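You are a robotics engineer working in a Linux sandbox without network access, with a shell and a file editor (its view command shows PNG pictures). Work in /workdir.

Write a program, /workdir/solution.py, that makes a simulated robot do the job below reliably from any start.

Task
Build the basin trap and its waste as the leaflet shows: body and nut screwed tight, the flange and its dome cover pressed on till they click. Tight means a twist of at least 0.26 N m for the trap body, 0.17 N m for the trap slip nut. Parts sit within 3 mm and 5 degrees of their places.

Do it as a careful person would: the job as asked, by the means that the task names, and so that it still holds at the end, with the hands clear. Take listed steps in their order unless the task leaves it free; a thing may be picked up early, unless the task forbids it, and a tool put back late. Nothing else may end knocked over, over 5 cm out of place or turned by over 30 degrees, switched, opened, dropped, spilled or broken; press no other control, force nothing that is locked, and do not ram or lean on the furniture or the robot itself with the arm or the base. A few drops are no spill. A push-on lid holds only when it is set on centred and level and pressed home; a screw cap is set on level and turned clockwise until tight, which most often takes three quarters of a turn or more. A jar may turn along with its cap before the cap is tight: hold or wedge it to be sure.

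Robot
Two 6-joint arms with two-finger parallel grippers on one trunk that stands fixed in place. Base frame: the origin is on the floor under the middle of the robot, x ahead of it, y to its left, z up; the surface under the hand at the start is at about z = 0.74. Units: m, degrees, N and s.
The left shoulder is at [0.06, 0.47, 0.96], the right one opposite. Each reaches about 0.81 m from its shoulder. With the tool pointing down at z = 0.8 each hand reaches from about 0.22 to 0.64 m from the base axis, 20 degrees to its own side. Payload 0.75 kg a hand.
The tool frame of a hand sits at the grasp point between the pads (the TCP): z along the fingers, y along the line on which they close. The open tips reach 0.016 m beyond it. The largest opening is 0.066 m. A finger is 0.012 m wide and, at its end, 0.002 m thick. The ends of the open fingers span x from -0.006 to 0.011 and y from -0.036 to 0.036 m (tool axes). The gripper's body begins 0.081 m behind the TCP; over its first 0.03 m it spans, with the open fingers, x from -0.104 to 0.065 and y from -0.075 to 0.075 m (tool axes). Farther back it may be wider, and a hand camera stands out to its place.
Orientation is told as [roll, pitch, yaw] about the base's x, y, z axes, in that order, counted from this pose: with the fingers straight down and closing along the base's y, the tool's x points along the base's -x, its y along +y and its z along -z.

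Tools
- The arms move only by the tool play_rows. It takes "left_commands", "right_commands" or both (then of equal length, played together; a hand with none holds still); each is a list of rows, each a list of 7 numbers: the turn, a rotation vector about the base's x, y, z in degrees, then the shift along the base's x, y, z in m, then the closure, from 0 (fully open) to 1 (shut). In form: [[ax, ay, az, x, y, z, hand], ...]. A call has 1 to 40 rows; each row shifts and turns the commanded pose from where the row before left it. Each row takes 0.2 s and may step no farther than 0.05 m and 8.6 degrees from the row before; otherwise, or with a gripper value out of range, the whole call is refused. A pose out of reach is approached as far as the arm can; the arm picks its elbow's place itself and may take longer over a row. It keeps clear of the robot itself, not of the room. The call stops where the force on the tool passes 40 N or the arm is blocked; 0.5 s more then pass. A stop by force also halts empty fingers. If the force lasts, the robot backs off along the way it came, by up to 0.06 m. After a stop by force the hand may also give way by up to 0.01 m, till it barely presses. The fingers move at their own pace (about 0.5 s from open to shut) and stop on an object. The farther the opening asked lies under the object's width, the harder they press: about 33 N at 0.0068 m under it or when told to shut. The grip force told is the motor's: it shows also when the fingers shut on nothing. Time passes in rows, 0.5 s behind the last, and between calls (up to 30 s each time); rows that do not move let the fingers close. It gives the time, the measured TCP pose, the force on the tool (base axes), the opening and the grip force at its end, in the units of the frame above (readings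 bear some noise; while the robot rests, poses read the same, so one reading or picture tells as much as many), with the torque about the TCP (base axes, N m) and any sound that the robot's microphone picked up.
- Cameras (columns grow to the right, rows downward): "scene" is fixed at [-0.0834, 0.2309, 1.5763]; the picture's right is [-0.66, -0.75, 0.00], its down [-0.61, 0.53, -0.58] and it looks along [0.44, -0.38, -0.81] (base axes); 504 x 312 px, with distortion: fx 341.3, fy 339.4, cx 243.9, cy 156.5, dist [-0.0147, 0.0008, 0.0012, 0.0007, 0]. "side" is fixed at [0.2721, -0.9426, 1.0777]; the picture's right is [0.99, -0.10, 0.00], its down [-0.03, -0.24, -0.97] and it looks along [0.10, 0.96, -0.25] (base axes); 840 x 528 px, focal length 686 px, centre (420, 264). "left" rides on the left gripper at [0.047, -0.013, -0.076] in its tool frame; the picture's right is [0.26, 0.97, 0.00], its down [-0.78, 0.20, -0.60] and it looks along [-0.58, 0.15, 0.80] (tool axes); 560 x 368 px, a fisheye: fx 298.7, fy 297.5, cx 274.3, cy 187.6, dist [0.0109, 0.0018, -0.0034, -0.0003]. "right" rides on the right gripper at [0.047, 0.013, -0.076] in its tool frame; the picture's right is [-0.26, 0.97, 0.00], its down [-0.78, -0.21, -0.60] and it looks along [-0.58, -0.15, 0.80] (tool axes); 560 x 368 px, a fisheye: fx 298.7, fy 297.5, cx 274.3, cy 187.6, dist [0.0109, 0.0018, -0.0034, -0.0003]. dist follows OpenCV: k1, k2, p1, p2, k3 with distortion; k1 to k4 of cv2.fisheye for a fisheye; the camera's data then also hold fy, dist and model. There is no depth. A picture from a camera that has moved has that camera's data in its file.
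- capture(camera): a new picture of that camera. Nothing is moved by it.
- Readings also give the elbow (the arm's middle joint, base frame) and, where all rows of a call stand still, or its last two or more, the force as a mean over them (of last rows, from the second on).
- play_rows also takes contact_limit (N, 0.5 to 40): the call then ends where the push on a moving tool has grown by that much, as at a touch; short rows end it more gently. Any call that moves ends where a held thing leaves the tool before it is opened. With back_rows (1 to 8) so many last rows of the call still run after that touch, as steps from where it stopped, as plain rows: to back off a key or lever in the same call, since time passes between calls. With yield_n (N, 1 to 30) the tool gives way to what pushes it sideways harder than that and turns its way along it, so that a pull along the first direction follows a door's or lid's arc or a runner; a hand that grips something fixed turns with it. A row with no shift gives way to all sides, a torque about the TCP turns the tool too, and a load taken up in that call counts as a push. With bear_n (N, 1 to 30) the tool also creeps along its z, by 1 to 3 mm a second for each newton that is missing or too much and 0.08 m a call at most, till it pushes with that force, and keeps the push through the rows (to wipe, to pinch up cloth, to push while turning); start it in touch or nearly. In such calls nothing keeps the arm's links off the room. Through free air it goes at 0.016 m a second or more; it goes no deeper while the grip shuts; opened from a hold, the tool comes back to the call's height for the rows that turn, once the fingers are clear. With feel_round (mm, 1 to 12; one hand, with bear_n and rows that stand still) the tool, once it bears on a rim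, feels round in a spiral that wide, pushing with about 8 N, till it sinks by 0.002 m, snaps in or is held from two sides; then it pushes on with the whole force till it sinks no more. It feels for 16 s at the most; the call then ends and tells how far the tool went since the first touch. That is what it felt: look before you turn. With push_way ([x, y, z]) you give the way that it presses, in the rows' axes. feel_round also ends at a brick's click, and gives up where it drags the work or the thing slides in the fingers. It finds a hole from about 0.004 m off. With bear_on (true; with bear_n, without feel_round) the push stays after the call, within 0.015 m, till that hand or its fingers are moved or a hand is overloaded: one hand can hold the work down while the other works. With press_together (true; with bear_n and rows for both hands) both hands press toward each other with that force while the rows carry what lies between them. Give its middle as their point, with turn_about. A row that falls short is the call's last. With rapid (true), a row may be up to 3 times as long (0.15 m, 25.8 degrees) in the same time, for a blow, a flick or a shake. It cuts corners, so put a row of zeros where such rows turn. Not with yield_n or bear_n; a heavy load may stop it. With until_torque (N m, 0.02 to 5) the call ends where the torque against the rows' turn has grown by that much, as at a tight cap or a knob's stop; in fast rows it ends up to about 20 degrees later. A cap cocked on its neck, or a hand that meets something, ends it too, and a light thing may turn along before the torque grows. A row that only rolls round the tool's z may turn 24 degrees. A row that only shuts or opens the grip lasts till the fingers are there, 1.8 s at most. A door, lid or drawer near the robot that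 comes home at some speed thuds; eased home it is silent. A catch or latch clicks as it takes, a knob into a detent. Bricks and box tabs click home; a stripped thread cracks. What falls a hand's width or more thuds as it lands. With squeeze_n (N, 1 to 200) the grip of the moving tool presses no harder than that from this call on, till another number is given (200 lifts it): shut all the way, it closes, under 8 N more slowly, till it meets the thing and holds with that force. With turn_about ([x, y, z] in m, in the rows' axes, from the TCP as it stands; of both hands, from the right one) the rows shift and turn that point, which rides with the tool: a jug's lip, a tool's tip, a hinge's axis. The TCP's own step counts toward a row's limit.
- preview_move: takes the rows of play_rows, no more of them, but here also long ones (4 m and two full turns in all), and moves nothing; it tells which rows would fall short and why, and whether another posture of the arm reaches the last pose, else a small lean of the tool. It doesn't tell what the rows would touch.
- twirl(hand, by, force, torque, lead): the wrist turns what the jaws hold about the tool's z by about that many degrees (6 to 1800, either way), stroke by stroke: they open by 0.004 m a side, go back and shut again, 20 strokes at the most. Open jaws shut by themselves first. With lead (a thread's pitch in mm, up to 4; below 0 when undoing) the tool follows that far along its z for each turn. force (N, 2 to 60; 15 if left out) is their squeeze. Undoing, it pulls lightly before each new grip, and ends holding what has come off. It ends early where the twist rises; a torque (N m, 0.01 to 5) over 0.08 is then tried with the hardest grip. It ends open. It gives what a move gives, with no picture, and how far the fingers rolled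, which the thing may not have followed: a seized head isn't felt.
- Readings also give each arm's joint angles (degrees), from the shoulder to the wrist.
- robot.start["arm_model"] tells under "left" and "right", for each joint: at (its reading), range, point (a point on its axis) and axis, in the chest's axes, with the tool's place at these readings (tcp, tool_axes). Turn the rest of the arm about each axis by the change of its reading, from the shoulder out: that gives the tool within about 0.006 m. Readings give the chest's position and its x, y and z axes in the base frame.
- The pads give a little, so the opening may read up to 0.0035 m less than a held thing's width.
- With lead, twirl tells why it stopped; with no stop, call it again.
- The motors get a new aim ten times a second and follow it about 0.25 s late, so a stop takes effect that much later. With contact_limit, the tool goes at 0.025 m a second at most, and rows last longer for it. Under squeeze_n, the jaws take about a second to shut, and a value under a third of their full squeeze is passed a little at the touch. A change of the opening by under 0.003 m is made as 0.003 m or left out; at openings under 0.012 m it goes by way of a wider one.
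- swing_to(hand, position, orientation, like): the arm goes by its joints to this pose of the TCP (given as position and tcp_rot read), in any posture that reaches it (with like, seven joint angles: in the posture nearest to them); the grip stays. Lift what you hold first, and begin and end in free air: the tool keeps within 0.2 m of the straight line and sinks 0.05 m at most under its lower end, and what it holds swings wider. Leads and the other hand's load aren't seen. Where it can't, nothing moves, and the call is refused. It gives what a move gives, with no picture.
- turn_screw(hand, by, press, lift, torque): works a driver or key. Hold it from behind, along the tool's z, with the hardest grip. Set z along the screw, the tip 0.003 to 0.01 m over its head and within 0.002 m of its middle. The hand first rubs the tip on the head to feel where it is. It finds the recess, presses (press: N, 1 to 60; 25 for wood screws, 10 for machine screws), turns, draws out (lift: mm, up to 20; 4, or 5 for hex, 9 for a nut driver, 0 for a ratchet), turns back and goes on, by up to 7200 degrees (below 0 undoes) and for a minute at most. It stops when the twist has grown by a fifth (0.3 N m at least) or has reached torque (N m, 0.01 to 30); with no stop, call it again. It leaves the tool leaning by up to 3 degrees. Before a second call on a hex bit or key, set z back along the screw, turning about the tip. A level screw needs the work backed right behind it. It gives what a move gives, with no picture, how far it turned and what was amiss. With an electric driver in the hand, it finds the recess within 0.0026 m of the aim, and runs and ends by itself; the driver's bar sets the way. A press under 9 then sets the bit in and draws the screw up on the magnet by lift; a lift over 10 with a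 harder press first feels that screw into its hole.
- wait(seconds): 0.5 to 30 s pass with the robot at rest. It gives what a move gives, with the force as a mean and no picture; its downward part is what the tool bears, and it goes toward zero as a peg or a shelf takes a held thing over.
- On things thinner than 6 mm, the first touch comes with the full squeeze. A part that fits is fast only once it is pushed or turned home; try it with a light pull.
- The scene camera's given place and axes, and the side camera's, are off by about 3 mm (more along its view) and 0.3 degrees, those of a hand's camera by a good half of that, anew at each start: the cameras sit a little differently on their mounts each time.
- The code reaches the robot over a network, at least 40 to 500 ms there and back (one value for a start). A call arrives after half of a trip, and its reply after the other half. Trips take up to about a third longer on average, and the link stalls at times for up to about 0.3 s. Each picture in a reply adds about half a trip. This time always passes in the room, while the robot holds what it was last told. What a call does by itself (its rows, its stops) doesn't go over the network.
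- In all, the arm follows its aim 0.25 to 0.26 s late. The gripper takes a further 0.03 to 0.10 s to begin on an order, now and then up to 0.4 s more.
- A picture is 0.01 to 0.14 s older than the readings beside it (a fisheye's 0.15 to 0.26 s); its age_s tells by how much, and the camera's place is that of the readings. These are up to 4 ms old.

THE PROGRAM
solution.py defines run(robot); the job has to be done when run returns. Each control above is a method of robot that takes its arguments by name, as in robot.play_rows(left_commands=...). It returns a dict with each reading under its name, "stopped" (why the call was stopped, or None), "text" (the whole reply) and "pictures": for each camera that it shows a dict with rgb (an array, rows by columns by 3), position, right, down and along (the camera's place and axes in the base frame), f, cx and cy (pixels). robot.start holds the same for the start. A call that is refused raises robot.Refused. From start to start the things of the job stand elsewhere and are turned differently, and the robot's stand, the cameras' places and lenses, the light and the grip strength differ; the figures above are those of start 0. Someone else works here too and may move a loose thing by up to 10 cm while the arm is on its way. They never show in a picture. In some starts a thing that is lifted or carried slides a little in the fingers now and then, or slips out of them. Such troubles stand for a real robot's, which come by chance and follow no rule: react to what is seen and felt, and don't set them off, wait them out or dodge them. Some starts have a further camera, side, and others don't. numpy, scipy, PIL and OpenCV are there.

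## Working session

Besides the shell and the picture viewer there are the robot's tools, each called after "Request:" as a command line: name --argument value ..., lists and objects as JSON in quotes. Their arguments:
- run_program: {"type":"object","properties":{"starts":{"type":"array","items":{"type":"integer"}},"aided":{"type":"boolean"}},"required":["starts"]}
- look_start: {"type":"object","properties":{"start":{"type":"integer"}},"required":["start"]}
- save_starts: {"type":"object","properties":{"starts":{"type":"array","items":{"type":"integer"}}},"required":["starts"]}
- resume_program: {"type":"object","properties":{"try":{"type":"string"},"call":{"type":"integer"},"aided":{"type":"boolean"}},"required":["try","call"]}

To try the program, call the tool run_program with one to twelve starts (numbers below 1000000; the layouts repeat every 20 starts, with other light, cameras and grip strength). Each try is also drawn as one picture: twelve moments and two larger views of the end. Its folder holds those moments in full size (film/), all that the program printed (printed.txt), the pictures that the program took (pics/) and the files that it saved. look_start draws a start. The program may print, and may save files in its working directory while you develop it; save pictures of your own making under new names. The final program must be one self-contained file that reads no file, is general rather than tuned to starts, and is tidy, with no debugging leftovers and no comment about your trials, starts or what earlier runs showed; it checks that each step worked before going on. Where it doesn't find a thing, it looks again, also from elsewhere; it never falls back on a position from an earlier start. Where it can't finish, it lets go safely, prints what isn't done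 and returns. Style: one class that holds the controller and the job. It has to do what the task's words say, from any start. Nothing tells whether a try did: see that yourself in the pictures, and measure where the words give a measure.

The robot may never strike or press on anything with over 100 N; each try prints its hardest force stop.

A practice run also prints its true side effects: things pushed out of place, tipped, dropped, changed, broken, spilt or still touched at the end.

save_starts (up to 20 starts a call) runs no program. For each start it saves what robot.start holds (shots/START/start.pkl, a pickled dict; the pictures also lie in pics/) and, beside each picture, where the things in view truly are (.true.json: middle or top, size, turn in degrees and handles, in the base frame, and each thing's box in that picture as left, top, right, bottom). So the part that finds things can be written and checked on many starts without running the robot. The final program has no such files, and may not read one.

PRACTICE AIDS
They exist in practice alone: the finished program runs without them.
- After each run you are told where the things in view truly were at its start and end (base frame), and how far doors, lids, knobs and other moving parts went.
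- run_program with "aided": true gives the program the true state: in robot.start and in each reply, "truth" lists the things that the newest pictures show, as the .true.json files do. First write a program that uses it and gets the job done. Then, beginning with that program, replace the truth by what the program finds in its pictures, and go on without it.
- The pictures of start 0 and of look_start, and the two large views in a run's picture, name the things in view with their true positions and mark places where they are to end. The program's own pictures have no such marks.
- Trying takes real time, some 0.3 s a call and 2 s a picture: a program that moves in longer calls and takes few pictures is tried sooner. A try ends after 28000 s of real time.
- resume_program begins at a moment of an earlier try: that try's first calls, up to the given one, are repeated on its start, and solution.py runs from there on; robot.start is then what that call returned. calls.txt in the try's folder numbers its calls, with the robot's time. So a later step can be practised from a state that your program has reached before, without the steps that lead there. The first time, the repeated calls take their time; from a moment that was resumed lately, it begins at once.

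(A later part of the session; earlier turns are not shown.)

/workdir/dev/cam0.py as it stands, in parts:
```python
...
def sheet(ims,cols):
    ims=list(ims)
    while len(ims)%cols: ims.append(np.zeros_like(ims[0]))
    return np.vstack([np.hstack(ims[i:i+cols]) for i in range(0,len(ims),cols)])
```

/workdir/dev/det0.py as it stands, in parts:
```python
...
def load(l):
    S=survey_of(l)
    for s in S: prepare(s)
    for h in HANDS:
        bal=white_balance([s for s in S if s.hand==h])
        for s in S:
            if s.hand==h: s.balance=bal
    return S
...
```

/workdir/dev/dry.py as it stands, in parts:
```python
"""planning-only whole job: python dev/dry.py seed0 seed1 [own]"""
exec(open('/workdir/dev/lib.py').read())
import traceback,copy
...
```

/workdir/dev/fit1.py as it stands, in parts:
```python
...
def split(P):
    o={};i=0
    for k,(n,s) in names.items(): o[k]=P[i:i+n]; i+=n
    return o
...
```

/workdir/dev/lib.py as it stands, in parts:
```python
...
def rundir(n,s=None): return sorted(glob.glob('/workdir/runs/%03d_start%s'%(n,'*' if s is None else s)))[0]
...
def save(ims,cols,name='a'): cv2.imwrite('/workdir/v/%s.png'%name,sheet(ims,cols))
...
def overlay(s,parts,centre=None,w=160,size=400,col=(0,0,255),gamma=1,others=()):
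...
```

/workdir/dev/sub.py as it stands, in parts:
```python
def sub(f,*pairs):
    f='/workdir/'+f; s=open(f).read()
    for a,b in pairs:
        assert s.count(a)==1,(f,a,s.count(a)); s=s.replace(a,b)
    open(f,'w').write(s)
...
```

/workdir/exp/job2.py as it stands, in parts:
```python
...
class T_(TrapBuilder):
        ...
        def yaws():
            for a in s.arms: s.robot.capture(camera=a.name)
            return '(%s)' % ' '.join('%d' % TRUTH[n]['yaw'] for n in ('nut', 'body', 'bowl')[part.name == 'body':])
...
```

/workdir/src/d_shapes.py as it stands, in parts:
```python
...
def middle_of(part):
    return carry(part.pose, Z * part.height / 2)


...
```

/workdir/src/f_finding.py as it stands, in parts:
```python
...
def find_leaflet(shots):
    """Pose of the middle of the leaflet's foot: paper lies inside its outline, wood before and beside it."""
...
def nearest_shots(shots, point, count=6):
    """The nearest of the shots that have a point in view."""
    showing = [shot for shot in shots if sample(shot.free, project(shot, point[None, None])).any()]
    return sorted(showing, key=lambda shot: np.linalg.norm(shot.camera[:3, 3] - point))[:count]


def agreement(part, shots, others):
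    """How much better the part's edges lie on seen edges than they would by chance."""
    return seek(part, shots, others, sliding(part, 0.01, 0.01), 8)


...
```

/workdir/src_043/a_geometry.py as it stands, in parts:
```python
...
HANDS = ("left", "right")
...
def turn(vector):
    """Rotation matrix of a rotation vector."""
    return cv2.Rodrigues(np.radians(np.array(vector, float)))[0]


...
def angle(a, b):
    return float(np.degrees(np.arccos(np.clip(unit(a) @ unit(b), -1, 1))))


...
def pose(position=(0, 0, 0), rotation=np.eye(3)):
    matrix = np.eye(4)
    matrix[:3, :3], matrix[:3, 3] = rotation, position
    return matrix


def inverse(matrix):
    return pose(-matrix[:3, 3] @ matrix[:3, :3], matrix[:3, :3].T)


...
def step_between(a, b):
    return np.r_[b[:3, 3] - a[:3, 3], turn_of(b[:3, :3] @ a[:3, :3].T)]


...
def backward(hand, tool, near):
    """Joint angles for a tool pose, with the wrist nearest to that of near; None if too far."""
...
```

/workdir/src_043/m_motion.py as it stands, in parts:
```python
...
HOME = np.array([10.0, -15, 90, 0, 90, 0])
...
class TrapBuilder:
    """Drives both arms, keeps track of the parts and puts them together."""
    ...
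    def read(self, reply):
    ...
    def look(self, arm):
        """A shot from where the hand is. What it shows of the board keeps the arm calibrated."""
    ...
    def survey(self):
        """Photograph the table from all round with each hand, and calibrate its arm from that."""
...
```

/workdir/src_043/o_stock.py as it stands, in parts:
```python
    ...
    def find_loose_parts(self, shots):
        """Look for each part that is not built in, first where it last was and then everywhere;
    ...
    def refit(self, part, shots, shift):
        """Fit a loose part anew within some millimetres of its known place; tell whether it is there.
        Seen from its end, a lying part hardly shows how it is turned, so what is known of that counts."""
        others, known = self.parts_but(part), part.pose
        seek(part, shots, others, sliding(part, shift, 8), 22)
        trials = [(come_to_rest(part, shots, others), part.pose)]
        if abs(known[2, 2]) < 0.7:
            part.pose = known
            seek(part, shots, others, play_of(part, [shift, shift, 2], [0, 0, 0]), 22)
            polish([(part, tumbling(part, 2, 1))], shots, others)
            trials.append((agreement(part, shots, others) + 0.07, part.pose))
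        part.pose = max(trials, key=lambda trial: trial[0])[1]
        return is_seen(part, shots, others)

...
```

View /workdir/runs/043_start80/film.png

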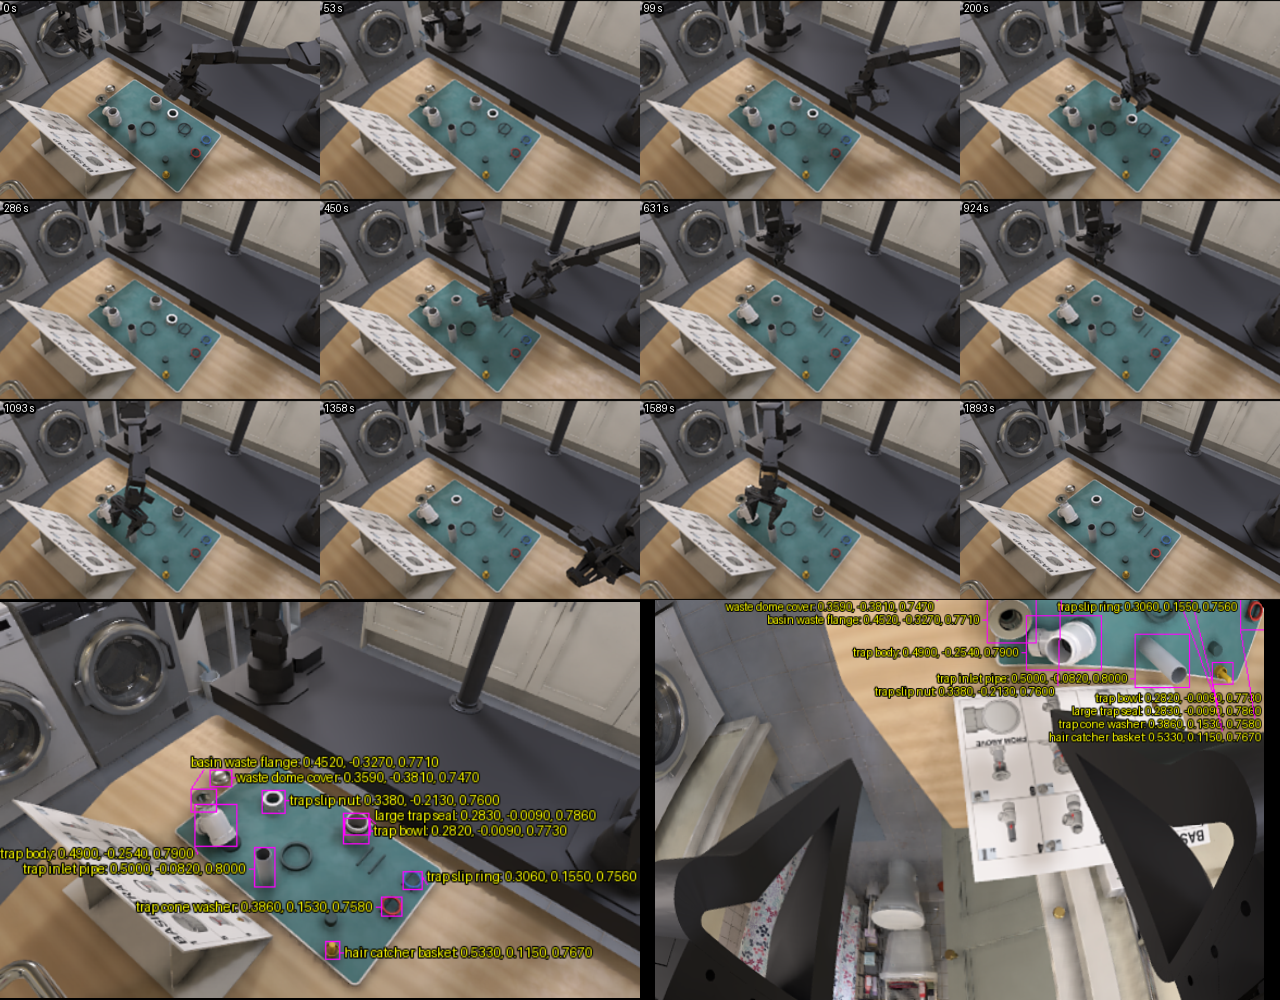

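```bash
cd /workdir && cat src/f_finding.py src/e_fitting.py; sed -n 113,205p src/d_shapes.py
```

```text
# ------------------------------------------------------------------ finding things on the table

GREY, BLACK, RED, BLUE, YELLOW, WOOD, CHROME = range(7)
HUES = {"seal": BLACK, "washer": RED, "ring": BLUE, "basket": YELLOW, "flange": CHROME, "dome": CHROME}
# How far a part's axis is tipped when it lies on its side.
LYING = {"bowl": 90, "body": 94, "pipe": 90, "nut": 90, "flange": 78, "basket": 100}
COMPACT = ("flange", "dome", "basket")
SEARCH_ORDER = ("washer", "ring", "body", "bowl", "nut", "pipe", "basket", "seal", "flange", "dome")
CELL = 0.004
FIELD = np.stack(np.meshgrid(np.arange(-0.28, 0.34, CELL), np.arange(-0.54, 0.54, CELL),
                             np.arange(0.002, 0.116, CELL), indexing="ij"), -1)


def tints(image):
    """Red and blue against green, and brightness, all as logarithms."""
    red, green, blue = np.moveaxis(np.log(image + 8), -1, 0)
    return np.stack([red - green, blue - green, green], -1)


def white_balance(shots):
    """What tints a camera gives to a middle grey, judged by the board and the table."""
    spots = FIELD[::3, ::3, 0]
    colours = np.vstack([sample(shot.image, project(shot, spots)) for shot in shots])
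    out = np.vstack([beyond_board(spots)] * len(shots))
    teal = np.median(tints(colours[is_teal(colours) & (out < 0)]), 0)
    wood = np.median(tints(colours[is_wood(colours) & (out > 0.01) & (out < 0.12)]), 0)
    return (teal + wood) / 2 + [0.11, 0.12, 0]


def hues_of(shot):
    """How much each pixel looks like each hue, from 0 to 1."""
    red, blue, light = np.moveaxis(tints(shot.image) - shot.balance, -1, 0)

    def above(value, limit, width):
        return np.clip(0.5 + (value - limit) / width, 0, 1)

    plain = above(red, -0.2, 0.1) * above(-red, -0.3, 0.1)
    pale = plain * above(blue, -0.17, 0.08) * above(-blue, -0.2, 0.1)
    black = above(-light, 0.55, 0.4) * above(-abs(red), -0.3, 0.1)
    busy = cv2.GaussianBlur(abs(light - cv2.GaussianBlur(light, (0, 0), 3)), (0, 0), 2)
    chrome = np.maximum(above(busy, 0.045, 0.06) * above(red, -0.2, 0.15), pale) * (1 - black)
    return np.stack([pale, black, above(red - abs(blue), 0.3, 0.3), above(blue, 0.2, 0.15), above(-blue, 0.7, 0.3),
                     plain * above(-blue, 0.17, 0.08), chrome], -1).astype(np.float32)


def hues_at(points, shots):
    """The mean hues that the shots show at a table of points."""
    sums = np.zeros((*points.shape[:2], CHROME + 2), np.float32)
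    for shot in shots:
        hues = np.dstack([hues_of(shot), np.ones_like(shot.free)]) * shot.free[..., None]
        for first in range(0, len(points), 20):
            sums[first:first + 20] += sample(hues, project(shot, points[first:first + 20]))
    return sums[..., :-1] / (sums[..., -1:] + 0.3)


def find_leaflet(shots):
    """Pose of the middle of the leaflet's foot: paper lies inside its outline, wood before and beside it."""
    slope = np.array([0.5, 0, 0.866])
    rims = [(Y * y, slope, -X) for y in np.linspace(-0.2, 0.2, 9)]
    rims += [(side * 0.21 * Y + slope * up, -side * Y, side * Y) for side in (-1, 1) for up in (0.01, 0.03, 0.06)]
    paper, bare = (np.array([rim[0] + TABLE * Z + reach * rim[way] for rim in rims for reach in (0.005, 0.02)])
                   for way in (1, 2))
    rng, best = np.random.default_rng(0), np.array([0.22, 0, 0])
    for scale in (1, 0.3, 0.1):
        tries = best + scale * rng.uniform(-1, 1, (1000, 3)) * [0.07, 0.25, 14]
        poses = [pose([x, y, 0], turn(Z * yaw)) for x, y, yaw in tries]
        grey = hues_at(np.array([carry(place, np.vstack([paper, bare])) for place in poses]), shots)[..., GREY]
        choice = np.argmax(grey[:, :len(paper)].mean(1) - grey[:, len(paper):].mean(1))
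        best = tries[choice]
    return poses[choice]


def rested(part, rotation):
    """The pose in which a part so turned rests on the level zero, with its middle over the origin."""
    middle = rotation[:, 2] * part.height / 2
    return pose([-middle[0], -middle[1], -(part.skin @ rotation[2]).min()], rotation)


def stances(part):
    """The poses in which a part may stand, lean on the board's edge or lie."""
    spouted = len(part.pieces) > 1
    yaws = [turn(Z * yaw) for yaw in range(0, 360, 15)]
    rotations = (yaws if spouted else yaws[:1]) + [turn(X * 180)] * (part.name in ("bowl", "nut", "flange"))
    if part.name in LYING:
        tips = [LYING[part.name], -LYING[part.name]][:1 + spouted]
        rotations += [yaw @ turn(X * tip) for tip in tips for yaw in yaws]
    if part.name in COMPACT:
        rotations += [yaw @ turn(X * 16) for yaw in yaws[::3]]
    poses = [rested(part, rotation) for rotation in rotations]
    return poses + [shifted(poses[0], Z * RAILS)] * int(part.height < 0.01)


def hull_of(shots, leaflet):
    """The hues that all shots agree on in each cell over the table, and where a thing may lie."""
    points = FIELD + Z * floor_under(FIELD)[..., None]
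    hull = hues_at(points.reshape(len(points), -1, 3), shots).reshape(*points.shape[:3], -1)**2
    ground = points[:, :, 0]
    top = (hull[:, :, 0, WOOD] > 0.4) | (beyond_board(ground) < 0.02)
    labels = cv2.connectedComponents(cv2.erode(top.astype(np.uint8), np.ones((3, 3))))[1]
    table = labels == np.median(labels[beyond_board(ground) < 0])
    outline = cv2.convexHull(cv2.findNonZero(table.astype(np.uint8)))
    table = cv2.erode(cv2.fillConvexPoly(np.zeros(table.shape, np.uint8), outline, 1), np.ones((9, 9))) > 0
    views = sum(sample(shot.free, project(shot, ground)) * (np.linalg.norm(ground - shot.camera[:3, 3], axis=-1) < 0.6)
                for shot in shots)
    seen = views > (beyond_board(ground) > 0.06)
    return hull, table & seen & (off_leaflet(ground.reshape(-1, 3), leaflet).reshape(table.shape) > 0.01)


def filling(part):
    """Points in a part's walls, and points a little outside it, in its own frame."""
    cloud = np.random.default_rng(0).uniform(part.skin.min(0) - 0.01, part.skin.max(0) + 0.01, (6000, 3))
    depth = distance_to(cloud, [new_part(part.name, shape=part.pieces)])
    return cloud[solid(cloud, part)][:120], cloud[(depth > 0.004) & (depth < 0.009)][:120]


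def guess_by_shape(part, filled, vacant):
    """The likeliest poses of a part: its hue fills it there, and ends round it."""
    cells = np.argwhere(vacant & (cv2.dilate(filled[..., 1:8].max(-1), np.ones((7, 7))) > 0.25))
    strides, values, poses = np.array([filled[0].size, filled.shape[2], 1]), filled.ravel(), stances(part)
    scores, fillings = np.zeros((len(poses), len(cells))), filling(part)
    for row, place in zip(scores, poses):
        for points, weight in zip(fillings, (1, -0.6)):
            steps = np.rint((carry(place, points) - FIELD[0, 0, 0] * Z) / CELL).astype(int)
            steps = steps[(steps[:, 2] >= 0) & (steps[:, 2] < filled.shape[2])]
            row += weight * values.take((cells @ strides[:2])[:, None] + steps @ strides, mode="clip").mean(1)
    found, marks = [], np.array([place[:3, :3] @ [0.5 * (len(part.pieces) > 1), 0, 1] for place in poses])
    spots = FIELD[cells[:, 0], cells[:, 1], 0] * [1, 1, 0]
    while len(found) < 18 and scores.max(initial=0) > 0.06:
        row, cell = np.unravel_index(scores.argmax(), scores.shape)
        found.append(shifted(poses[row], spots[cell] + Z * floor_under(spots[cell])))
        near = np.linalg.norm(spots - spots[cell], axis=1) < (0.035 if part.height > 0.01 else 0.01)
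        scores[np.ix_(np.linalg.norm(marks - marks[row], axis=1) < 0.6, near)] = -1
        scores[abs(marks[:, 2] - marks[row, 2]) < 0.5] -= 0.05 * near
    return found


def guess_by_spot(part, filled, vacant):
    """Every stance of a part at each of the spots where its hue is thickest. Chrome may show
    its outline only, so rings are filled in, and then lines are wiped out."""
    layer = filled[..., 1:int(part.height / CELL)].mean(-1)
    radius = part.pieces[0].tubes[:, 1].max() / CELL
    for operation, size in ((cv2.MORPH_CLOSE, 1.4), (cv2.MORPH_OPEN, 1.2)):
        disc = cv2.getStructuringElement(cv2.MORPH_ELLIPSE, (int(size * radius) | 1,) * 2)
        layer = cv2.morphologyEx(layer, operation, disc)
    blur = 0.65 * part.pieces[0].tubes[0, 1] / CELL
    heap = cv2.GaussianBlur(layer, (0, 0), blur) - cv2.GaussianBlur(layer, (0, 0), 2.5 * blur)
    peaks = vacant & (heap == cv2.dilate(heap, np.ones((7, 7))))
    peaks &= heap > 0.2 * heap[peaks].max(initial=0.01)
    spots = FIELD[:, :, 0][peaks][np.argsort(-heap[peaks])[:5]] * [1, 1, 0]
    return [shifted(place, spot + Z * floor_under(spot)) for spot in spots for place in stances(part)]


def sliding(part, shift, twist):
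    """Freedom to slide about on the table and to turn there."""
    round_and_upright = len(part.pieces) == 1 and abs(part.pose[2, 2]) > 0.999
    return play_of(part, [shift, shift, 0], [0, 0, 0 if round_and_upright else twist])


def tumbling(part, shift, tip):
    """Freedom to shift and to tip any way."""
    return play_of(part, [shift] * 3, [tip, tip, tip * (len(part.pieces) > 1)], part.pose[:3, :3])


def rests(part):
    """How a nearly upright part may rest where it is: level on the board, the rails or the table,
    or leaning over the board's edge."""
    middle, radius = middle_of(part) * [1, 1, 0], part.pieces[0].tubes[0, 1]
    out, outward = slopes(beyond_board, middle, [MM] * 3)
    out, level = out - BOARD_RIM, turn_onto(part.pose[:3, 2], Z) @ part.pose[:3, :3]
    foot_out = out - part.height / 8
    lean = np.degrees(np.arcsin(-TABLE / (radius + np.clip(foot_out, 0, radius))))
    options = [(out < 0.004, level, 0), (out < 0 and part.height < 0.01, level, RAILS),
               (out > radius - 0.006, level, TABLE),
               (-0.006 < foot_out < radius + 0.006, turn(np.cross(Z, outward) * lean) @ level, TABLE)]
    return [shifted(rested(part, rotation), middle + Z * height) for possible, rotation, height in options if possible]


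def come_to_rest(part, shots, others):
    """Fit a loose part freely, then as it may rest there, which is likelier; return the best fit's worth."""
    seek(part, shots, others, tumbling(part, 2, 8), 12)
    polish([(part, tumbling(part, 2, 5))], shots, others)
    upright = angle(part.pose[:3, 2], Z) < 45
    trials = [(agreement(part, shots, others) - upright * (0.12 if part.name == "dome" else 0.05), part.pose)]
    for part.pose in rests(part) * upright:
        seek(part, shots, others, sliding(part, 6, 3), 14)
        polish([(part, play_of(part, [2, 2, 0.5], [0, 0, 3 * (part.name == "body")]))], shots, others)
        trials.append((agreement(part, shots, others), part.pose))
    worth, part.pose = max(trials, key=lambda trial: trial[0])
    return worth


def nearest_shots(shots, point, count=6):
    """The nearest of the shots that have a point in view."""
    showing = [shot for shot in shots if sample(shot.free, project(shot, point[None, None])).any()]
    return sorted(showing, key=lambda shot: np.linalg.norm(shot.camera[:3, 3] - point))[:count]


def agreement(part, shots, others):
    """How much better the part's edges lie on seen edges than they would by chance."""
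    return seek(part, shots, others, sliding(part, 0.01, 0.01), 8)


def find_spout(body, shots, others):
    """Turn the upright body to where its spout is seen best."""
    start, trials = body.pose, []
    for yaw in range(0, 360, 15):
        body.pose = start @ pose(rotation=turn(Z * yaw))
        score = seek(body, shots, others, play_of(body, [1, 1, 3], [0, 0, 9]), 14)
        trials.append((score + 0.01 * (yaw == 0), body.pose))
    body.pose = pose(start[:3, 3], max(trials, key=lambda trial: trial[0])[1][:3, :3])


def is_seen(part, shots, others):
    """Whether the shots show a part's edges, and its colour if it has one, where it is thought to be."""
    hue, shares = HUES.get(part.name, CHROME), []
    points = carry(part.pose, filling(part)[0])
    for shot in shots * (hue != CHROME):
        pixels = project(shot, points[None])
        shown = (sample(shot.free, pixels)[0] > 0) & ~hidden(points, shot.camera[:3, 3], others)
        shares.extend(sample(hues_of(shot), pixels)[0, shown, hue])
    return agreement(part, shots, others) > 0.05 and (len(shares) < 10 or np.mean(shares) > 0.25)


def find_part(part, guesses, shots, filled, others, leaflet):
    """Fit a part from some guessed poses and leave it at the best; return what that fit is worth."""
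    trials, results = [], [(0.0, part.pose)]
    for part.pose in guesses:
        near = nearest_shots(shots, middle_of(part))
        trials.append((seek(part, near, others, sliding(part, 10, 14), 16), part.pose, near))
    for _, part.pose, near in sorted(trials, key=lambda trial: -trial[0])[:7]:
        seek(part, near, others, tumbling(part, 4, 14), 12)
        worth, inside = come_to_rest(part, near, others), carry(part.pose, filling(part)[0])
        cells = np.rint((inside - FIELD[0, 0, 0] - np.outer(floor_under(inside), Z)) / CELL).astype(int)
        hue = filled[tuple(np.clip(cells, 0, np.array(filled.shape) - 1).T)].mean()
        overlap = np.mean(np.minimum(distance_to(inside, others), off_leaflet(inside, leaflet)) < -2 * MM)
        stray = max(beyond_board(middle_of(part)) - 0.1, 0)
        worth += 0.1 * hue + 0.02 * max(part.pose[2, 2], -0.5) - 0.5 * overlap - 0.3 * stray
        results.append((worth * (1 if len(near) > 1 else 0.7), part.pose))
    worth, part.pose = max(results, key=lambda result: result[0])
    return worth


# ------------------------------------------------------------------ fitting shapes to pictures

def prepare(shot, *other_hand):
    """Add to a shot the mask of the pixels that no finger covers, and the slopes of its colours."""
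    fingers = finger_mask(shot, shot.tool, shot.gap)
    fingers |= (shot.image.max(-1) < 75) & (cv2.dilate(fingers, np.ones((17, 17))) > 0)
    if other_hand:
        fingers |= finger_mask(shot, *other_hand)
    shot.free = 1 - cv2.dilate(fingers, np.ones((7, 7)))
    shot.free[:2] = shot.free[-2:] = shot.free[:, :2] = shot.free[:, -2:] = 0
    shot.slopes = [cv2.Sobel(shot.image, -1, *order) * shot.free[..., None] / 8 for order in ((1, 0), (0, 1))]


def trace(part, shots, others, reach, spacing):
    """Edge strength across each visible edge point of a part, in half pixels up to the reach,
    and the pixels by which the point moves across for a nudge of the part."""
    strengths, motions = [np.zeros((0, 4 * reach + 1))], [np.zeros((0, 6))]
    for shot in shots:
        eye = shot.camera[:3, 3]
        points, ways = edges_of(part, eye, spacing * np.linalg.norm(eye - part.pose[:3, 3]) / shot.lens.focus[0])
        shown = (sample(shot.free, project(shot, points[None]))[0] > 0) & ~hidden(points, eye, [part, *others])
        if shown.sum() < 8:
            continue
        points, ways = points[shown], ways[shown]
        pixels = project(shot, points)
        moved = (project(shot, points + 1e-4 * np.eye(3)[:, None]) - pixels) / 1e-4
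        along = unit(np.einsum("nk,knp->np", ways, moved))
        across = along[:, ::-1] * [-1, 1]
        motion = np.sum(moved * across, -1).T
        motions.append(np.c_[motion, np.radians(np.cross(points - part.pose[:3, 3], motion))])
        probes = pixels[:, None] + np.arange(-reach, reach + 0.1, 0.5)[:, None] * across[:, None]
        by_x, by_y = (sample(slope, probes) for slope in shot.slopes)
        rise, stray = (np.linalg.norm(by_x * way[:, :1, None] + by_y * way[:, 1:, None], axis=-1)
                       for way in (across, along))
        strengths.append(np.maximum(rise - stray, 0))
    return np.vstack(strengths), np.vstack(motions)


def seek(part, shots, others, freedom, reach):
    """Try nudges within the freedom (a matrix of ranges) and take the one that lies on most edges."""
    strength, motion = trace(part, shots, others, reach, 7)
    if len(strength) < 12:
        return -1.0
    worth = (strength / (strength + 8)).astype(np.float32)
    worth -= cv2.blur(worth, (21, 1))
    worth[:, [0, -1]] = 0
    rng, best = np.random.default_rng(0), np.zeros(freedom.shape[1])
    for scale, count in ((1, 900), (0.3, 300), (0.1, 200)):
        tries = best + scale * rng.uniform(-1, 1, (count, len(best))) * (np.arange(count) > 0)[:, None]
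        at = np.clip(np.rint(2 * (reach + tries @ (motion @ freedom).T)), 0, 4 * reach).astype(int)
        scores = worth[np.arange(len(worth)), at].sum(1) / (len(worth) + 30) - 0.01 * np.mean(tries**2, 1)
        best = tries[scores.argmax()]
    part.pose = nudged(part.pose, freedom @ best)
    return scores.max()


def misses(part, shot, others, tolerance):
    """Pixels from a part's edges to the nearest seen ones, the weight of each, and its slopes."""
    strength, motion = trace(part, [shot], others, 4, 3)
    offsets = np.arange(-4, 4.1, 0.5)
    crest = (strength >= np.roll(strength, 1, 1)) & (strength >= np.roll(strength, -1, 1))
    choice = np.argmax(crest * strength / (strength + 15) * np.exp(-(offsets / tolerance)**2 / 4), 1)
    at, rise = peak(np.where(abs(np.arange(len(offsets)) - choice[:, None]) <= 1, strength, 0))
    miss = at / 2 - 4
    return miss, 0.5 * rise**2 / (rise**2 + 100) / (1 + (miss / tolerance)**2)**2, motion


def polish(fits, shots, others, drift=0.0):
    """Draw the edges of some parts, given as (part, freedom), onto the nearest seen ones.
    The cameras after the first may be out of place by the drift."""
    parts = [part for part, _ in fits]
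    starts, cameras = [part.pose for part in parts], [shot.camera for shot in shots]
    sizes = [freedom.shape[1] for _, freedom in fits] + [3] * len(shots)
    slots = np.split(np.arange(sum(sizes)), np.cumsum(sizes)[:-1])
    drifts, amount = drift * np.sign(np.arange(len(shots))), np.zeros(sum(sizes))
    for tolerance in (1.5, 1.0, 0.7, 0.6):
        normal, pull = 4 * np.eye(len(amount)), -4 * amount
        for ((part, freedom), own), (shot, spread, shared) in product(
                zip(fits, slots), zip(shots, drifts, slots[len(fits):])):
            miss, weight, motion = misses(part, shot, [*parts, *others], tolerance)
            slope = np.zeros((len(miss), len(amount)))
            slope[:, own], slope[:, shared] = motion @ freedom, -spread * motion[:, :3]
            normal += slope.T * weight @ slope
            pull += slope.T * weight @ miss
        amount += np.linalg.solve(normal, pull)
        for (part, freedom), start, own in zip(fits, starts, slots):
            part.pose = nudged(start, freedom @ amount[own])
        for shot, camera, spread, shared in zip(shots, cameras, drifts, slots[len(fits):]):
            shot.camera = shifted(camera, spread * amount[shared])


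def play_of(part, shifts, turns, axes=np.eye(3), centre=None):
    """Freedom to shift (mm) along some axes, and to turn about them through a centre."""
    lever = part.pose[:3, 3] - (middle_of(part) if centre is None else centre)
    columns = np.r_[np.c_[axes, np.radians(np.cross(axes.T, lever)).T], np.c_[0 * axes, axes]]
    ranges = np.r_[np.array(shifts) * MM, turns]
    return (columns * ranges)[:, ranges > 0]
    return SimpleNamespace(name=name, pose=place, pieces=shape, skin=np.vstack(skin),
                           height=shape[0].tubes[:, 3].max(), how=RECIPES.get(name))


def joined(parts):
    """Several parts taken as one, in the frame of the first."""
    first = parts[0]
    return new_part(first.name, first.pose, [
        SimpleNamespace(tubes=piece.tubes, rims=piece.rims, frame=inverse(first.pose) @ frame)
        for piece, frame in pieces(parts)])


def move_along(parts, place):
    """Give the first of some parts a new pose, and take the others with it."""
    change = place @ np.linalg.inv(parts[0].pose)
    for part in parts:
        part.pose = change @ part.pose


def middle_of(part):
    return carry(part.pose, Z * part.height / 2)


def floor_under(points):
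    """Height of the board or table under points."""
    return np.where(beyond_board(points) < 0.006, 0.0, TABLE)


def off_leaflet(points, leaflet):
    """Signed distance of points from the leaflet and its stand; the frame lies at its foot."""
    x, y, z = carry(inverse(leaflet), points).T
    return np.max([0.5 * (z - TABLE) - 0.866 * x, abs(y) - 0.215, z - 0.26], 0)


def off_platform(points):
    """Signed distance of points in the robot's frame from the slab that bears its arms."""
    return np.maximum(points[:, 0] - 0.215, points[:, 2] - 0.835)


# ------------------------------------------------------------------ the gripper

# Cuts through a finger, in mm: z, from x, to x, and how far its inner and outer faces lie outside the gap.
FINGER = np.array([(16, -3, 10, 0, 2), (0, -8, 12, 1, 11), (-20, -17, 16, 2.5, 22), (-35, -23, 19, 3.5, 27),
                   (-45, -27, 25, 4, 29), (-52, -27, 26, 4.5, 29), (-72, -21, 17, 5, 28)]) * MM
# Its rail, motor, wrist and two cameras, as boxes between two corners.
HOUSING = np.array([[(-26, -77, -98), (18, 77, -72)], [(-42, -22, -135), (12, 22, -84)],
                    [(-42, -28, -215), (25, 28, -135)], [(-118, -32, -139), (-58, 32, -95)],
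                    [(16, -24, -92), (65, 24, -70)]]) * MM


def finger_cuts(gap, side):
    """Corners of the cuts through one finger."""
    return np.stack([np.column_stack([FINGER[:, x], side * (gap / 2 + FINGER[:, y]), FINGER[:, 0]])
                     for x, y in ((1, 3), (2, 3), (2, 4), (1, 4))], 1)


def finger_mask(shot, tool, gap):
    """The pixels of a shot that a hand's fingers cover."""
    mask = np.zeros(shot.image.shape[:2], np.uint8)
    for side in (-1, 1):
        cuts = finger_cuts(gap, side)
        cuts = np.linspace(cuts, np.roll(cuts, 1, 1), 6).swapaxes(0, 1).reshape(len(cuts), -1, 3)
        pixels = project(shot, carry(tool, cuts)).astype(np.int32)
        for pair in zip(pixels, pixels[1:]):
            cv2.fillConvexPoly(mask, cv2.convexHull(np.vstack(pair)), 1)
    return mask


def hand_cloud():
    """Points all over the shut hand, and for each the side to which it goes as the hand opens."""
    points, sides = [], []
    for side in (-1, 1):
        cuts = finger_cuts(0, side)
        cuts = np.linspace(cuts, np.roll(cuts, 1, 1), 3, endpoint=False)
        points.append(np.linspace(cuts[:, :-1], cuts[:, 1:], 3, endpoint=False).reshape(-1, 3))
        sides += [side] * len(points[-1])
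    for low, high in HOUSING:
        grid = np.stack(np.meshgrid(*[np.linspace(a, b, int((b - a) / 0.025) + 2) for a, b in zip(low, high)]), -1)
        points.append(grid[((grid == low) | (grid == high)).any(-1)])
        sides += [0] * len(points[-1])
    return np.vstack(points), np.outer(sides, Y)


HAND_POINTS, HAND_SIDES = hand_cloud()
# Away from the fingertips the hand's shape is known less well, so it keeps more room there.
HAND_MARGIN = np.clip(-0.1 * HAND_POINTS[:, 2], 0, 0.008)


def hand_points(tool, gap):
    return carry(tool, HAND_POINTS + HAND_SIDES * gap / 2)
```

```bash
cd /workdir && python - <<'E'
import cv2,glob,numpy as np,sys
sys.path.insert(0,'dev'); from cam0 import sheet
fs=[f for f in sorted(glob.glob('runs/043_start80/pics/*_right.png')) if 215<int(f.split('/')[-1][:3])<345]
print([f.split('/')[-1][:3] for f in fs])
ims=[]
for f in fs[:12]:
    im=cv2.imread(f)[::-1,::-1].copy(); im=cv2.resize(im,(420,276)); cv2.putText(im,f.split('/')[-1][:3],(5,20),0,.6,(0,255,255),2); ims.append(im)
cv2.imwrite('v/a.png',sheet(ims,3))
E
```

```text
['216', '222', '256', '259', '292', '294', '296', '298', '301', '303', '313', '315', '317', '319', '324', '327']
```

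View /workdir/v/a.png

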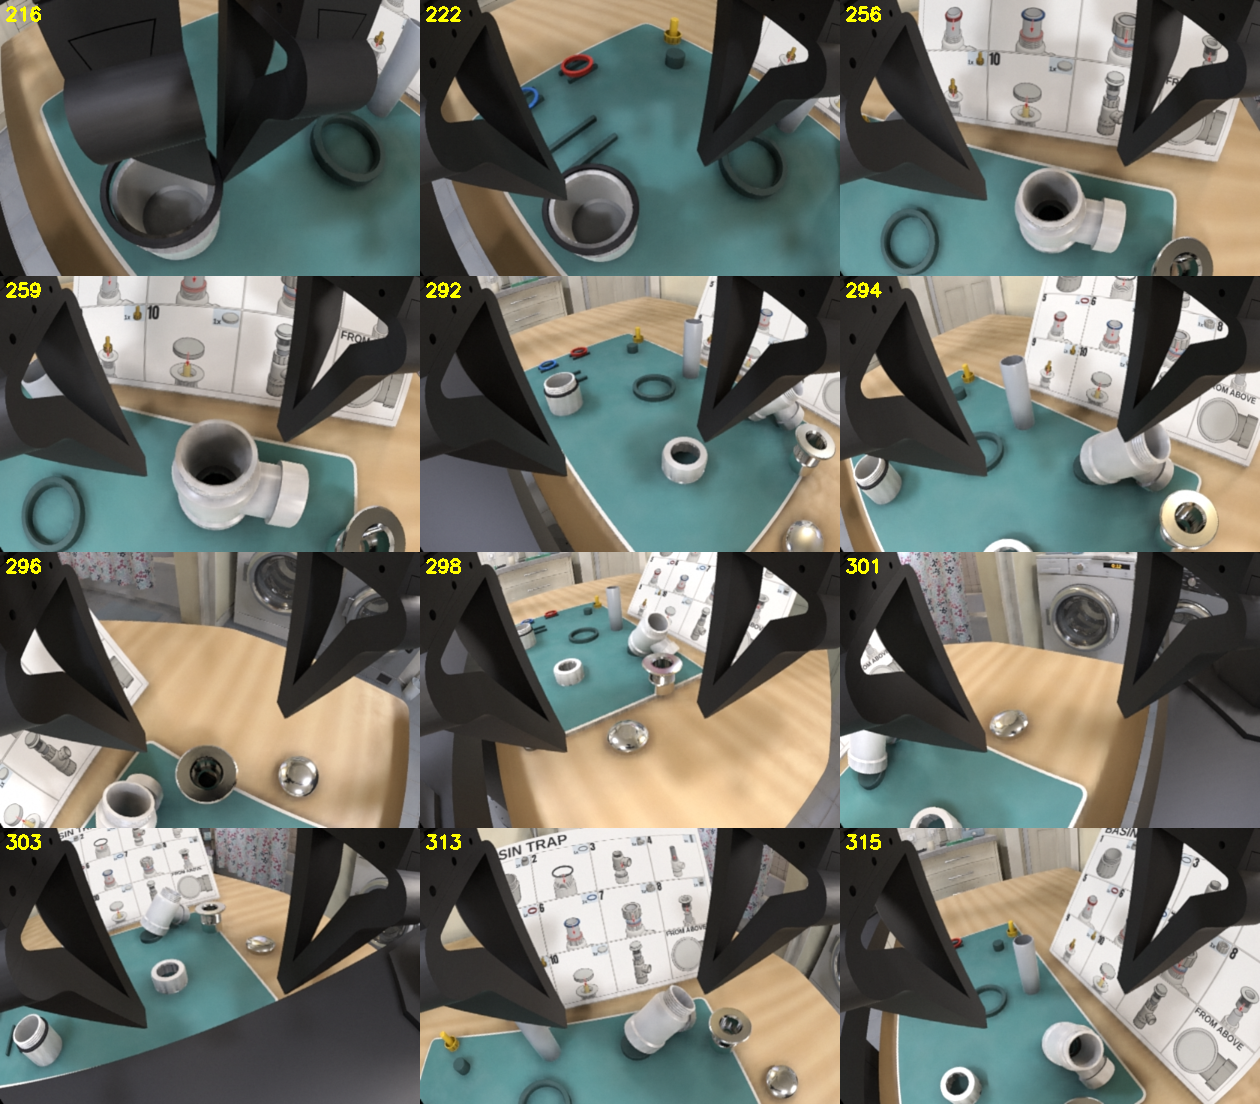

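```bash
cd /workdir && cat runs/043_start80/pics/294_right.json | head -c 900; echo; for f in runs/0{36,37,38,39,40,41,42}_start*/printed.txt; do grep -H -B3 "SETBACK.*\(left the tool\|not in the hand\)" $f | cut -c6-230; done; cat dev/harness.py | head -70
```

```text
{"position": [0.3368, -0.2825, 0.9665], "right": [-0.5944, 0.8008, 0.0734], "down": [0.5213, 0.3142, 0.7934], "along": [0.6123, 0.5099, -0.6043], "f": 298.7, "cx": 274.3, "cy": 187.6, "fy": 297.5, "dist": [0.0109, 0.0018, -0.0034, -0.0003], "model": "fisheye", "age_s": 0.213}
036_start45/printed.txt-[939 2184s] closed gap 38.2
036_start45/printed.txt-[939 2184s] regrip body at [-119.7, -82.1, 40.1] tilt 0.8 stack moved [1.4, 1.4] agree 0.05  | true mid [-108.0, -74.0, 81.0] tilt 2 z [39.0, 124.0]
036_start45/printed.txt-[944 2198s] stroke left q5 157..-69 20:0.04/0.4/z125.9 20:0.11/0.3/z125.8 20:0.12/0.1/z125.3 20:0.13/0.0/z124.2
036_start45/printed.txt:[944 2198s] SETBACK the arm was stopped: stopped in row 11 (left hand): the held thing left the tool; the commanded pose is now the measured one ['work', 'carry_on', 'build_in', 'build_in', 'screw', 's
037_start45/printed.txt-[437 1038s] closed gap 52.4
037_start45/printed.txt-[437 1038s] braced right [  39.   54.   85.   89.   83. -137.] lean 80 stack moved [0.1, -2.4] agree 0.13  | true mid [-113.0, -74.0, 78.0] tilt 7 z [50.0, 106.0] F [-2.7, 3.5, -2.1] [2.9, -4.1, -0.2]
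037_start45/printed.txt-[506 1118s] tighten left 153:0.12/1.0 150:0.10/0.7 147:0.11/1.1 144:0.12/1.0 141:0.09/0.8 138:0.15/1.1 135:0.10/0.9 132:0.15/1.3 129:0.15/0.9 126:0.12/1.1 123:0.14/1.0 120:0.12/1.4 117:0.11/0.8 114:0.0
037_start45/printed.txt:[506 1118s] SETBACK the arm was stopped: stopped in row 2 (right hand): the held thing left the tool; the commanded pose is now the measured one ['work', 'carry_on', 'build_in', 'build_in', 'screw', 't
038_start45/printed.txt-[864 1803s] refit flange at [40.6, -284.1, 11.5] tilt 79.2 moved [5.1, 0.9, 1.1] (0.153, True)  | true mid [28.0, -306.0, 16.0] tilt 78 z [-24.0, 56.0]
038_start45/printed.txt-[869 1812s]   settled [1.4, 0.7, 3.2] in 4
038_start45/printed.txt-[870 1814s] closed gap 0.0
038_start45/printed.txt:[870 1814s] SETBACK the arm was stopped: stopped in row 1 (right hand): the held thing left the tool; the commanded pose is now the measured one ['build_in', 'mount', 'fetch', 'pick', 'close_on', 'clos
041_start43/printed.txt-[57 182s]   settled [0.4, -0.4, 0.0] in 1
041_start43/printed.txt-[59 185s] closed gap 54.9
041_start43/printed.txt-[61 187s] hold bowl change [-0.3, 0.3, -0.5] [ 0.1 -0.4  0. ] agree 0.29 gap 54.9
041_start43/printed.txt:[62 189s] SETBACK the arm was stopped: stopped in row 5 (left hand): the held thing left the tool; the commanded pose is now the measured one ['build_in', 'build_in', 'place_bowl', 'set_down', 'bring',
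041_start61/printed.txt-[828 1862s] closed gap 54.5
041_start61/printed.txt-[830 1864s] hold flange change [-3.6, 1.9, 0.7] [-2.2 -3.2 -0. ] agree 0.19 gap 54.5
041_start61/printed.txt-[832 1876s] brought to [-103.2, 15.7, 157.0] q [  66.   38.   51.  -18.   83. -113.]
041_start61/printed.txt:[836 1882s] SETBACK the flange is not in the hand as it should be ['build_in', 'build_in', 'mount', 'sight', 'sight', 'check_hold', 'check_hold']
041_start64/printed.txt-[221 487s]   settled [0.3, 0.2, 0.9] in 2
041_start64/printed.txt-[223 490s] closed gap 38.9
041_start64/printed.txt-[225 492s] hold body change [-1.5, 0.2, 0.6] [ 0.1 -0.5  0.1] agree 0.24 gap 38.9
041_start64/printed.txt:[226 495s] SETBACK the arm was stopped: stopped in row 8 (right hand): the held thing left the tool; the commanded pose is now the measured one ['mount', 'fetch', 'restage', 'set_down', 'bring', 'bring

041_start64/printed.txt-[1047 1800s] sight: off axis [0.3, 4.9] z 176.1 tilt [-0.  -0.3] base tilt [0. 0.] stack moved [-2.4, -5.0] agree 0.15
041_start64/printed.txt-[1051 1808s]   dipped in 3 off [0.0, -0.5, 1.8] F [-2.0, -2.0, -0.9]
041_start64/printed.txt-[1056 1818s]   lowered: left [0.3, 0.1, 8.9] in 5 push 9.0 F [-1.3, -2.0, 4.3]
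041_start64/printed.txt:[1058 1818s] SETBACK the flange is not in the hand as it should be ['build_in', 'build_in', 'mount', 'sight', 'sight', 'check_hold', 'check_hold']
042_start76/printed.txt-[1563 2867s] refit body at [-111.8, 34.5, -0.0] tilt 0.0 moved [0.8, -0.9, -0.1] (0.234, True)  | true mid [-109.0, 23.0, 41.0] tilt 0 z [0.0, 82.0]
042_start76/printed.txt-[1565 2870s]   settled [0.1, -0.2, 0.0] in 1
042_start76/printed.txt-[1567 2873s] closed gap 38.9
042_start76/printed.txt:[1568 2874s] SETBACK the arm was stopped: stopped in row 5 (left hand): the held thing left the tool; the commanded pose is now the measured one ['carry_on', 'build_in', 'build_in', 'mount', 'fetch', '
042_start79/printed.txt-[408 936s] closed gap 39.0
042_start79/printed.txt-[408 936s] regrip body at [-112.9, -82.6, 41.8] tilt 0.2 stack moved [-1.3, 0.9] agree 0.22  | true mid [-101.0, -78.0, 83.0] tilt 0 z [41.0, 124.0]
042_start79/printed.txt-[409 939s] tighten left 0 run 0.00 
042_start79/printed.txt:[409 939s] SETBACK the arm was stopped: stopped in row 10 (left hand): the held thing left the tool; the commanded pose is now the measured one ['tighten', 'tighten', 'brace', 'brace', 'lift_stack', 'l


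# ================================================================== dev harness (never in the final file)
import resource, pickle, time, base64, zlib, traceback
np.set_printoptions(precision=2, suppress=True, linewidth=220)
KEYS = {'bowl': 'bowl', 'seal': 'seal', 'pipe': 'pipe', 'washer': 'washer', 'slip ring': 'ring', 'basket': 'basket', 'body': 'body',
        'nut': 'nut', 'flange': 'flange', 'dome': 'dome', 'teal work board': 'board', 'leaflet': 'leaflet'}
LOG = []
TRUTH = {}
def note_truth(r):
    for t in r.get('truth') or []:
        for k, n in KEYS.items():
            if k in t['name'] and (n != 'leaflet') == ('leaflet' not in t['name']): TRUTH[n] = t
class Spy:
    def __init__(s, robot, n=0):
        s._r = robot; s.start = robot.start; s.n = n; note_truth(robot.start)
        LOG.append(('start', {}, {}, n))
    def __getattr__(s, name):
        f = getattr(s._r, name)
        if name == 'Refused': return f
        def call(**kw):
            r = f(**kw); s.n += 1; note_truth(r)
            LOG.append((name, kw, {k: v for k, v in r.items() if k not in ('pictures', 'truth') and (k != 'text' or name != 'capture')}, s.n))
            if name == 'capture': s.png = cv2.imencode('.png', r['pictures'][kw['camera']]['rgb'])[1]
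            else:
                snd = [l for l in r.get('text', '').split('\n') if any(w in l.lower() for w in ('sound', 'click', 'thud', 'heard', 'crack'))]
                if snd: print('   [%d] SOUND' % s.n, snd)
            return r
        return call
def board_frame():
    b = TRUTH['board']; return pose([*b['centre'][:2], 0.748], turn(Z * (b['yaw'] + 90)))
def true_at(n): return carry(inverse(board_frame()), TRUTH[n]['centre'])
def tell(*names):
    for n in names:
        t = TRUTH.get(n)
        if t: print('     truth', n, true_at(n) * 1e3, 'yaw', t['yaw'], 'tilt', t['tilt'], 'z', (np.array(t['foot_top_z']) - .748) * 1e3)
SHOTS = []
RECENT = []
def keep(shot, tag='', png=None):
    shot.slim = dict(hand=shot.hand, q=shot.q, gap=shot.gap, lens=shot.lens, image=png, tag=tag, truth=dict(TRUTH)); SHOTS.append(shot.slim)
    RECENT.append(shot); sync(); del RECENT[:-14]
    if len(SHOTS) > 14: del RECENT[:-2]
    return shot
def sync():
    for sh in RECENT: sh.slim.update(tool=sh.tool, camera=sh.camera, balance=getattr(sh, 'balance', None))
def dump():
    sync(); pickle.dump(SHOTS, open('shots.pkl', 'wb')); pickle.dump(LOG, open('log.pkl', 'wb'))
def checkpoint(b, name):
    pickle.dump((b.robot.n, {k: v for k, v in vars(b).items() if k not in ('robot', 'reply')}, dict(TRUTH)), open('ck_%s.pkl' % name, 'wb'))
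    print('checkpoint', name, 'call', b.robot.n)
def builder(robot, cls=None):
    cls = cls or TrapBuilder
    if CHECKPOINT is None: return cls(Spy(robot))
    n, state, truth = pickle.loads(zlib.decompress(base64.b85decode(CHECKPOINT)))
    TRUTH.update(truth); b = cls.__new__(cls); vars(b).update(offered=None, lifter=None); vars(b).update(state); vars(b).setdefault('known', dict(b.parts)); b.robot = Spy(robot, n); [vars(p).update(how=RECIPES.get(p.name)) for p in b.parts.values()]; [vars(a).setdefault('rows', 0) for a in b.arms]
    if 'left_position' in robot.start: b.read(robot.start)
    return b
def run(robot):
    t = time.process_time()
    try: experiment(robot)
    except (Exception, KeyboardInterrupt): print(traceback.format_exc()[-1500:]); print(' ' * 1900); print(traceback.format_exc()[-100:])
    dump(); print('cpu', round(time.process_time() - t, 1), 'MB', resource.getrusage(resource.RUSAGE_SELF).ru_maxrss // 1024, 'calls', len(LOG), 'pictures', sum(l[0] == 'capture' for l in LOG))
```

Request:
save_starts --starts '[80]'

```text
shots/80: start.pkl, pics/000_scene.true.json, pics/000_right.true.json, pics/000_left.true.json, pics/000_side.true.json
```

```bash
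cd /workdir && cat > dev/replay.py <<'E'
"""shots of a final-build run, from its saved pictures"""
exec(open('/workdir/dev/lib.py').read())
import json
class R(TrapBuilder):
    def steer(s,arm,path,*a,**k): arm.q=path[-1]
    def swing(s,arm,q): arm.q=q
    def snap(s,arm):
        f=s.files[arm.name].pop(0); d=json.load(open(f[:-3]+'json')); cam=pose(d['position'],Rotation.from_matrix(np.column_stack([d[k] for k in('right','down','along')])).as_matrix())
        arm.q=backward(arm.name,cam@inverse(arm.mount),HOME); d['rgb']=cv2.imread(f)[...,::-1]
        s.robot.capture=lambda camera:dict(text='',pictures={camera:d}); sh=TrapBuilder.snap(s,arm); sh.n=int(f.split('/')[-1].split('_')[0]); return sh
    def between_calls(s,a,b):
        s.files={h:sorted([f for f in glob.glob(s.dir+'/pics/*_%s.png'%h) if a<=int(f.split('/')[-1].split('_')[0])<=b],key=lambda f:int(f.split('/')[-1].split('_')[0])) for h in HANDS}
    def shots(s,a,b):
        s.between_calls(a,b); out=[]
        for arm in s.arms:
            while s.files[arm.name]: out.append(s.look(arm))
            arm.q=HOME
        return out
def replayed(run,start):
    b=R(SimpleNamespace(start=pickle.load(open('/workdir/shots/%d/start.pkl'%start,'rb')))); b.dir=rundir(run,start)
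    b.between_calls(1,1e9); b.first=b.survey(); b.leaflet=find_leaflet(b.first); return b
E
cat > dev/e1.py <<'E'
exec(open('/workdir/dev/sub.py').read())
sub('src/f_finding.py',
('''COMPACT = (''','''# How far the body is tipped when it leans on its spout.
PROPPED = 37
COMPACT = ('''),
('''    """The poses in which a part may stand, lean on the board's edge or lie."""
''','''    """The poses in which a part may stand, on its foot or on its head, lean or lie."""
'''),
('''    rotations = (yaws if spouted else yaws[:1]) + [turn(X * 180)] * (part.name in ("bowl", "nut", "flange"))
''','''    rotations = yaws[:1] + [turn(X * 180)] * (part.name in ("bowl", "nut", "flange"))
    if spouted:
        rotations = [yaw @ turn(Y * tip) for tip in (0, PROPPED) for yaw in yaws]
'''),
('''    upright = angle(part.pose[:3, 2], Z) < 45
''','''    upright = angle(part.pose[:3, 2], Z) < (20 if part.name == "body" else 45)
'''))
sub('src/o_stock.py',('''        if abs(known[2, 2]) < 0.7:''','''        if abs(known[2, 2]) < 0.9:'''))
E
python dev/e1.py; cat > dev/t80.py <<'E'
exec(open('/workdir/dev/replay.py').read())
b=replayed(43,80); sh=b.shots(20,56); b.find_loose_parts(b.first+sh)
for p in b.parts.values(): print(p.name,(p.pose[:3,3]*1e3).round(),round(p.worth,2))
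sh=b.shots(268,303); print([s.n for s in sh]); print(b.find_loose_parts(sh))
for p in b.parts.values(): print(p.name,(p.pose[:3,3]*1e3).round(),round(p.worth,2),round(angle(p.pose[:3,2],Z)))
p=b.parts['body']; ims=[overlay(s,[p],w=200,size=300) for s in nearest_shots(sh,middle_of(p),4)]
for s in b.shots(304,345):
    if s.hand=='right' and np.linalg.norm(s.camera[:3,3]-middle_of(p))<.3:
        T=p.pose; ok=b.refit(p,[s],7); print(s.n,ok,(step_between(T,p.pose)*[1e3,1e3,1e3,1,1,1]).round(1),agreement(p,[s],[])); ims.append(overlay(s,[p],w=260,size=300)); p.pose=T
save(ims[:8],4)
E
OMP_NUM_THREADS=1 python dev/t80.py
```

```text
washer [-10. 225.   7.] 0.26
ring [-90. 225.   7.] 0.3
body [  95. -136.    0.] 0.36
bowl [-93. -57.   0.] 0.35
nut [-99.  40.  -0.] 0.4
pipe [109.  -9.   0.] 0.4
basket [138. 190.   0.] 0.29
seal [-75. 125.   7.] 0.2
flange [  65. -254.   -0.] 0.26
dome [ -27. -311.   -8.] 0.29
[277, 279, 281, 283, 285, 288, 292, 294, 296, 298, 301, 303]
[array([-0.08,  0.12,  0.01]), array([-0.18, -0.23, -0.  ])]
washer [ -9. 225.   7.] 0.23 0
ring [-90. 225.   7.] 0.27 0
pipe [108.  -9.   0.] 0.37 0
basket [138. 190.   0.] 0.29 0
flange [  66. -254.    0.] 0.29 0
dome [ -27. -311.   -8.] 0.23 0
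body [ 100. -143.   19.] 0.32 40
bowl [-111.   61.    0.] 0.35 0
nut [ -51. -143.    0.] 0.37 0
313 True [ 0.1 -0.2 -0.5  0.1 -0.1 -0. ] 0.1883639544248581
315 True [-0.7 -0.5  0.5 -0.  -0.2 -0.2] 0.13959117233753204
319 False [0. 0. 0. 0. 0. 0.] -1.0
324 True [-0.3 -0.2  0.3  0.  -0.2 -0.1] 0.18951411545276642
327 True [-0.3 -0.2  0.5 -0.  -0.2 -0.2] 0.20882512629032135
```

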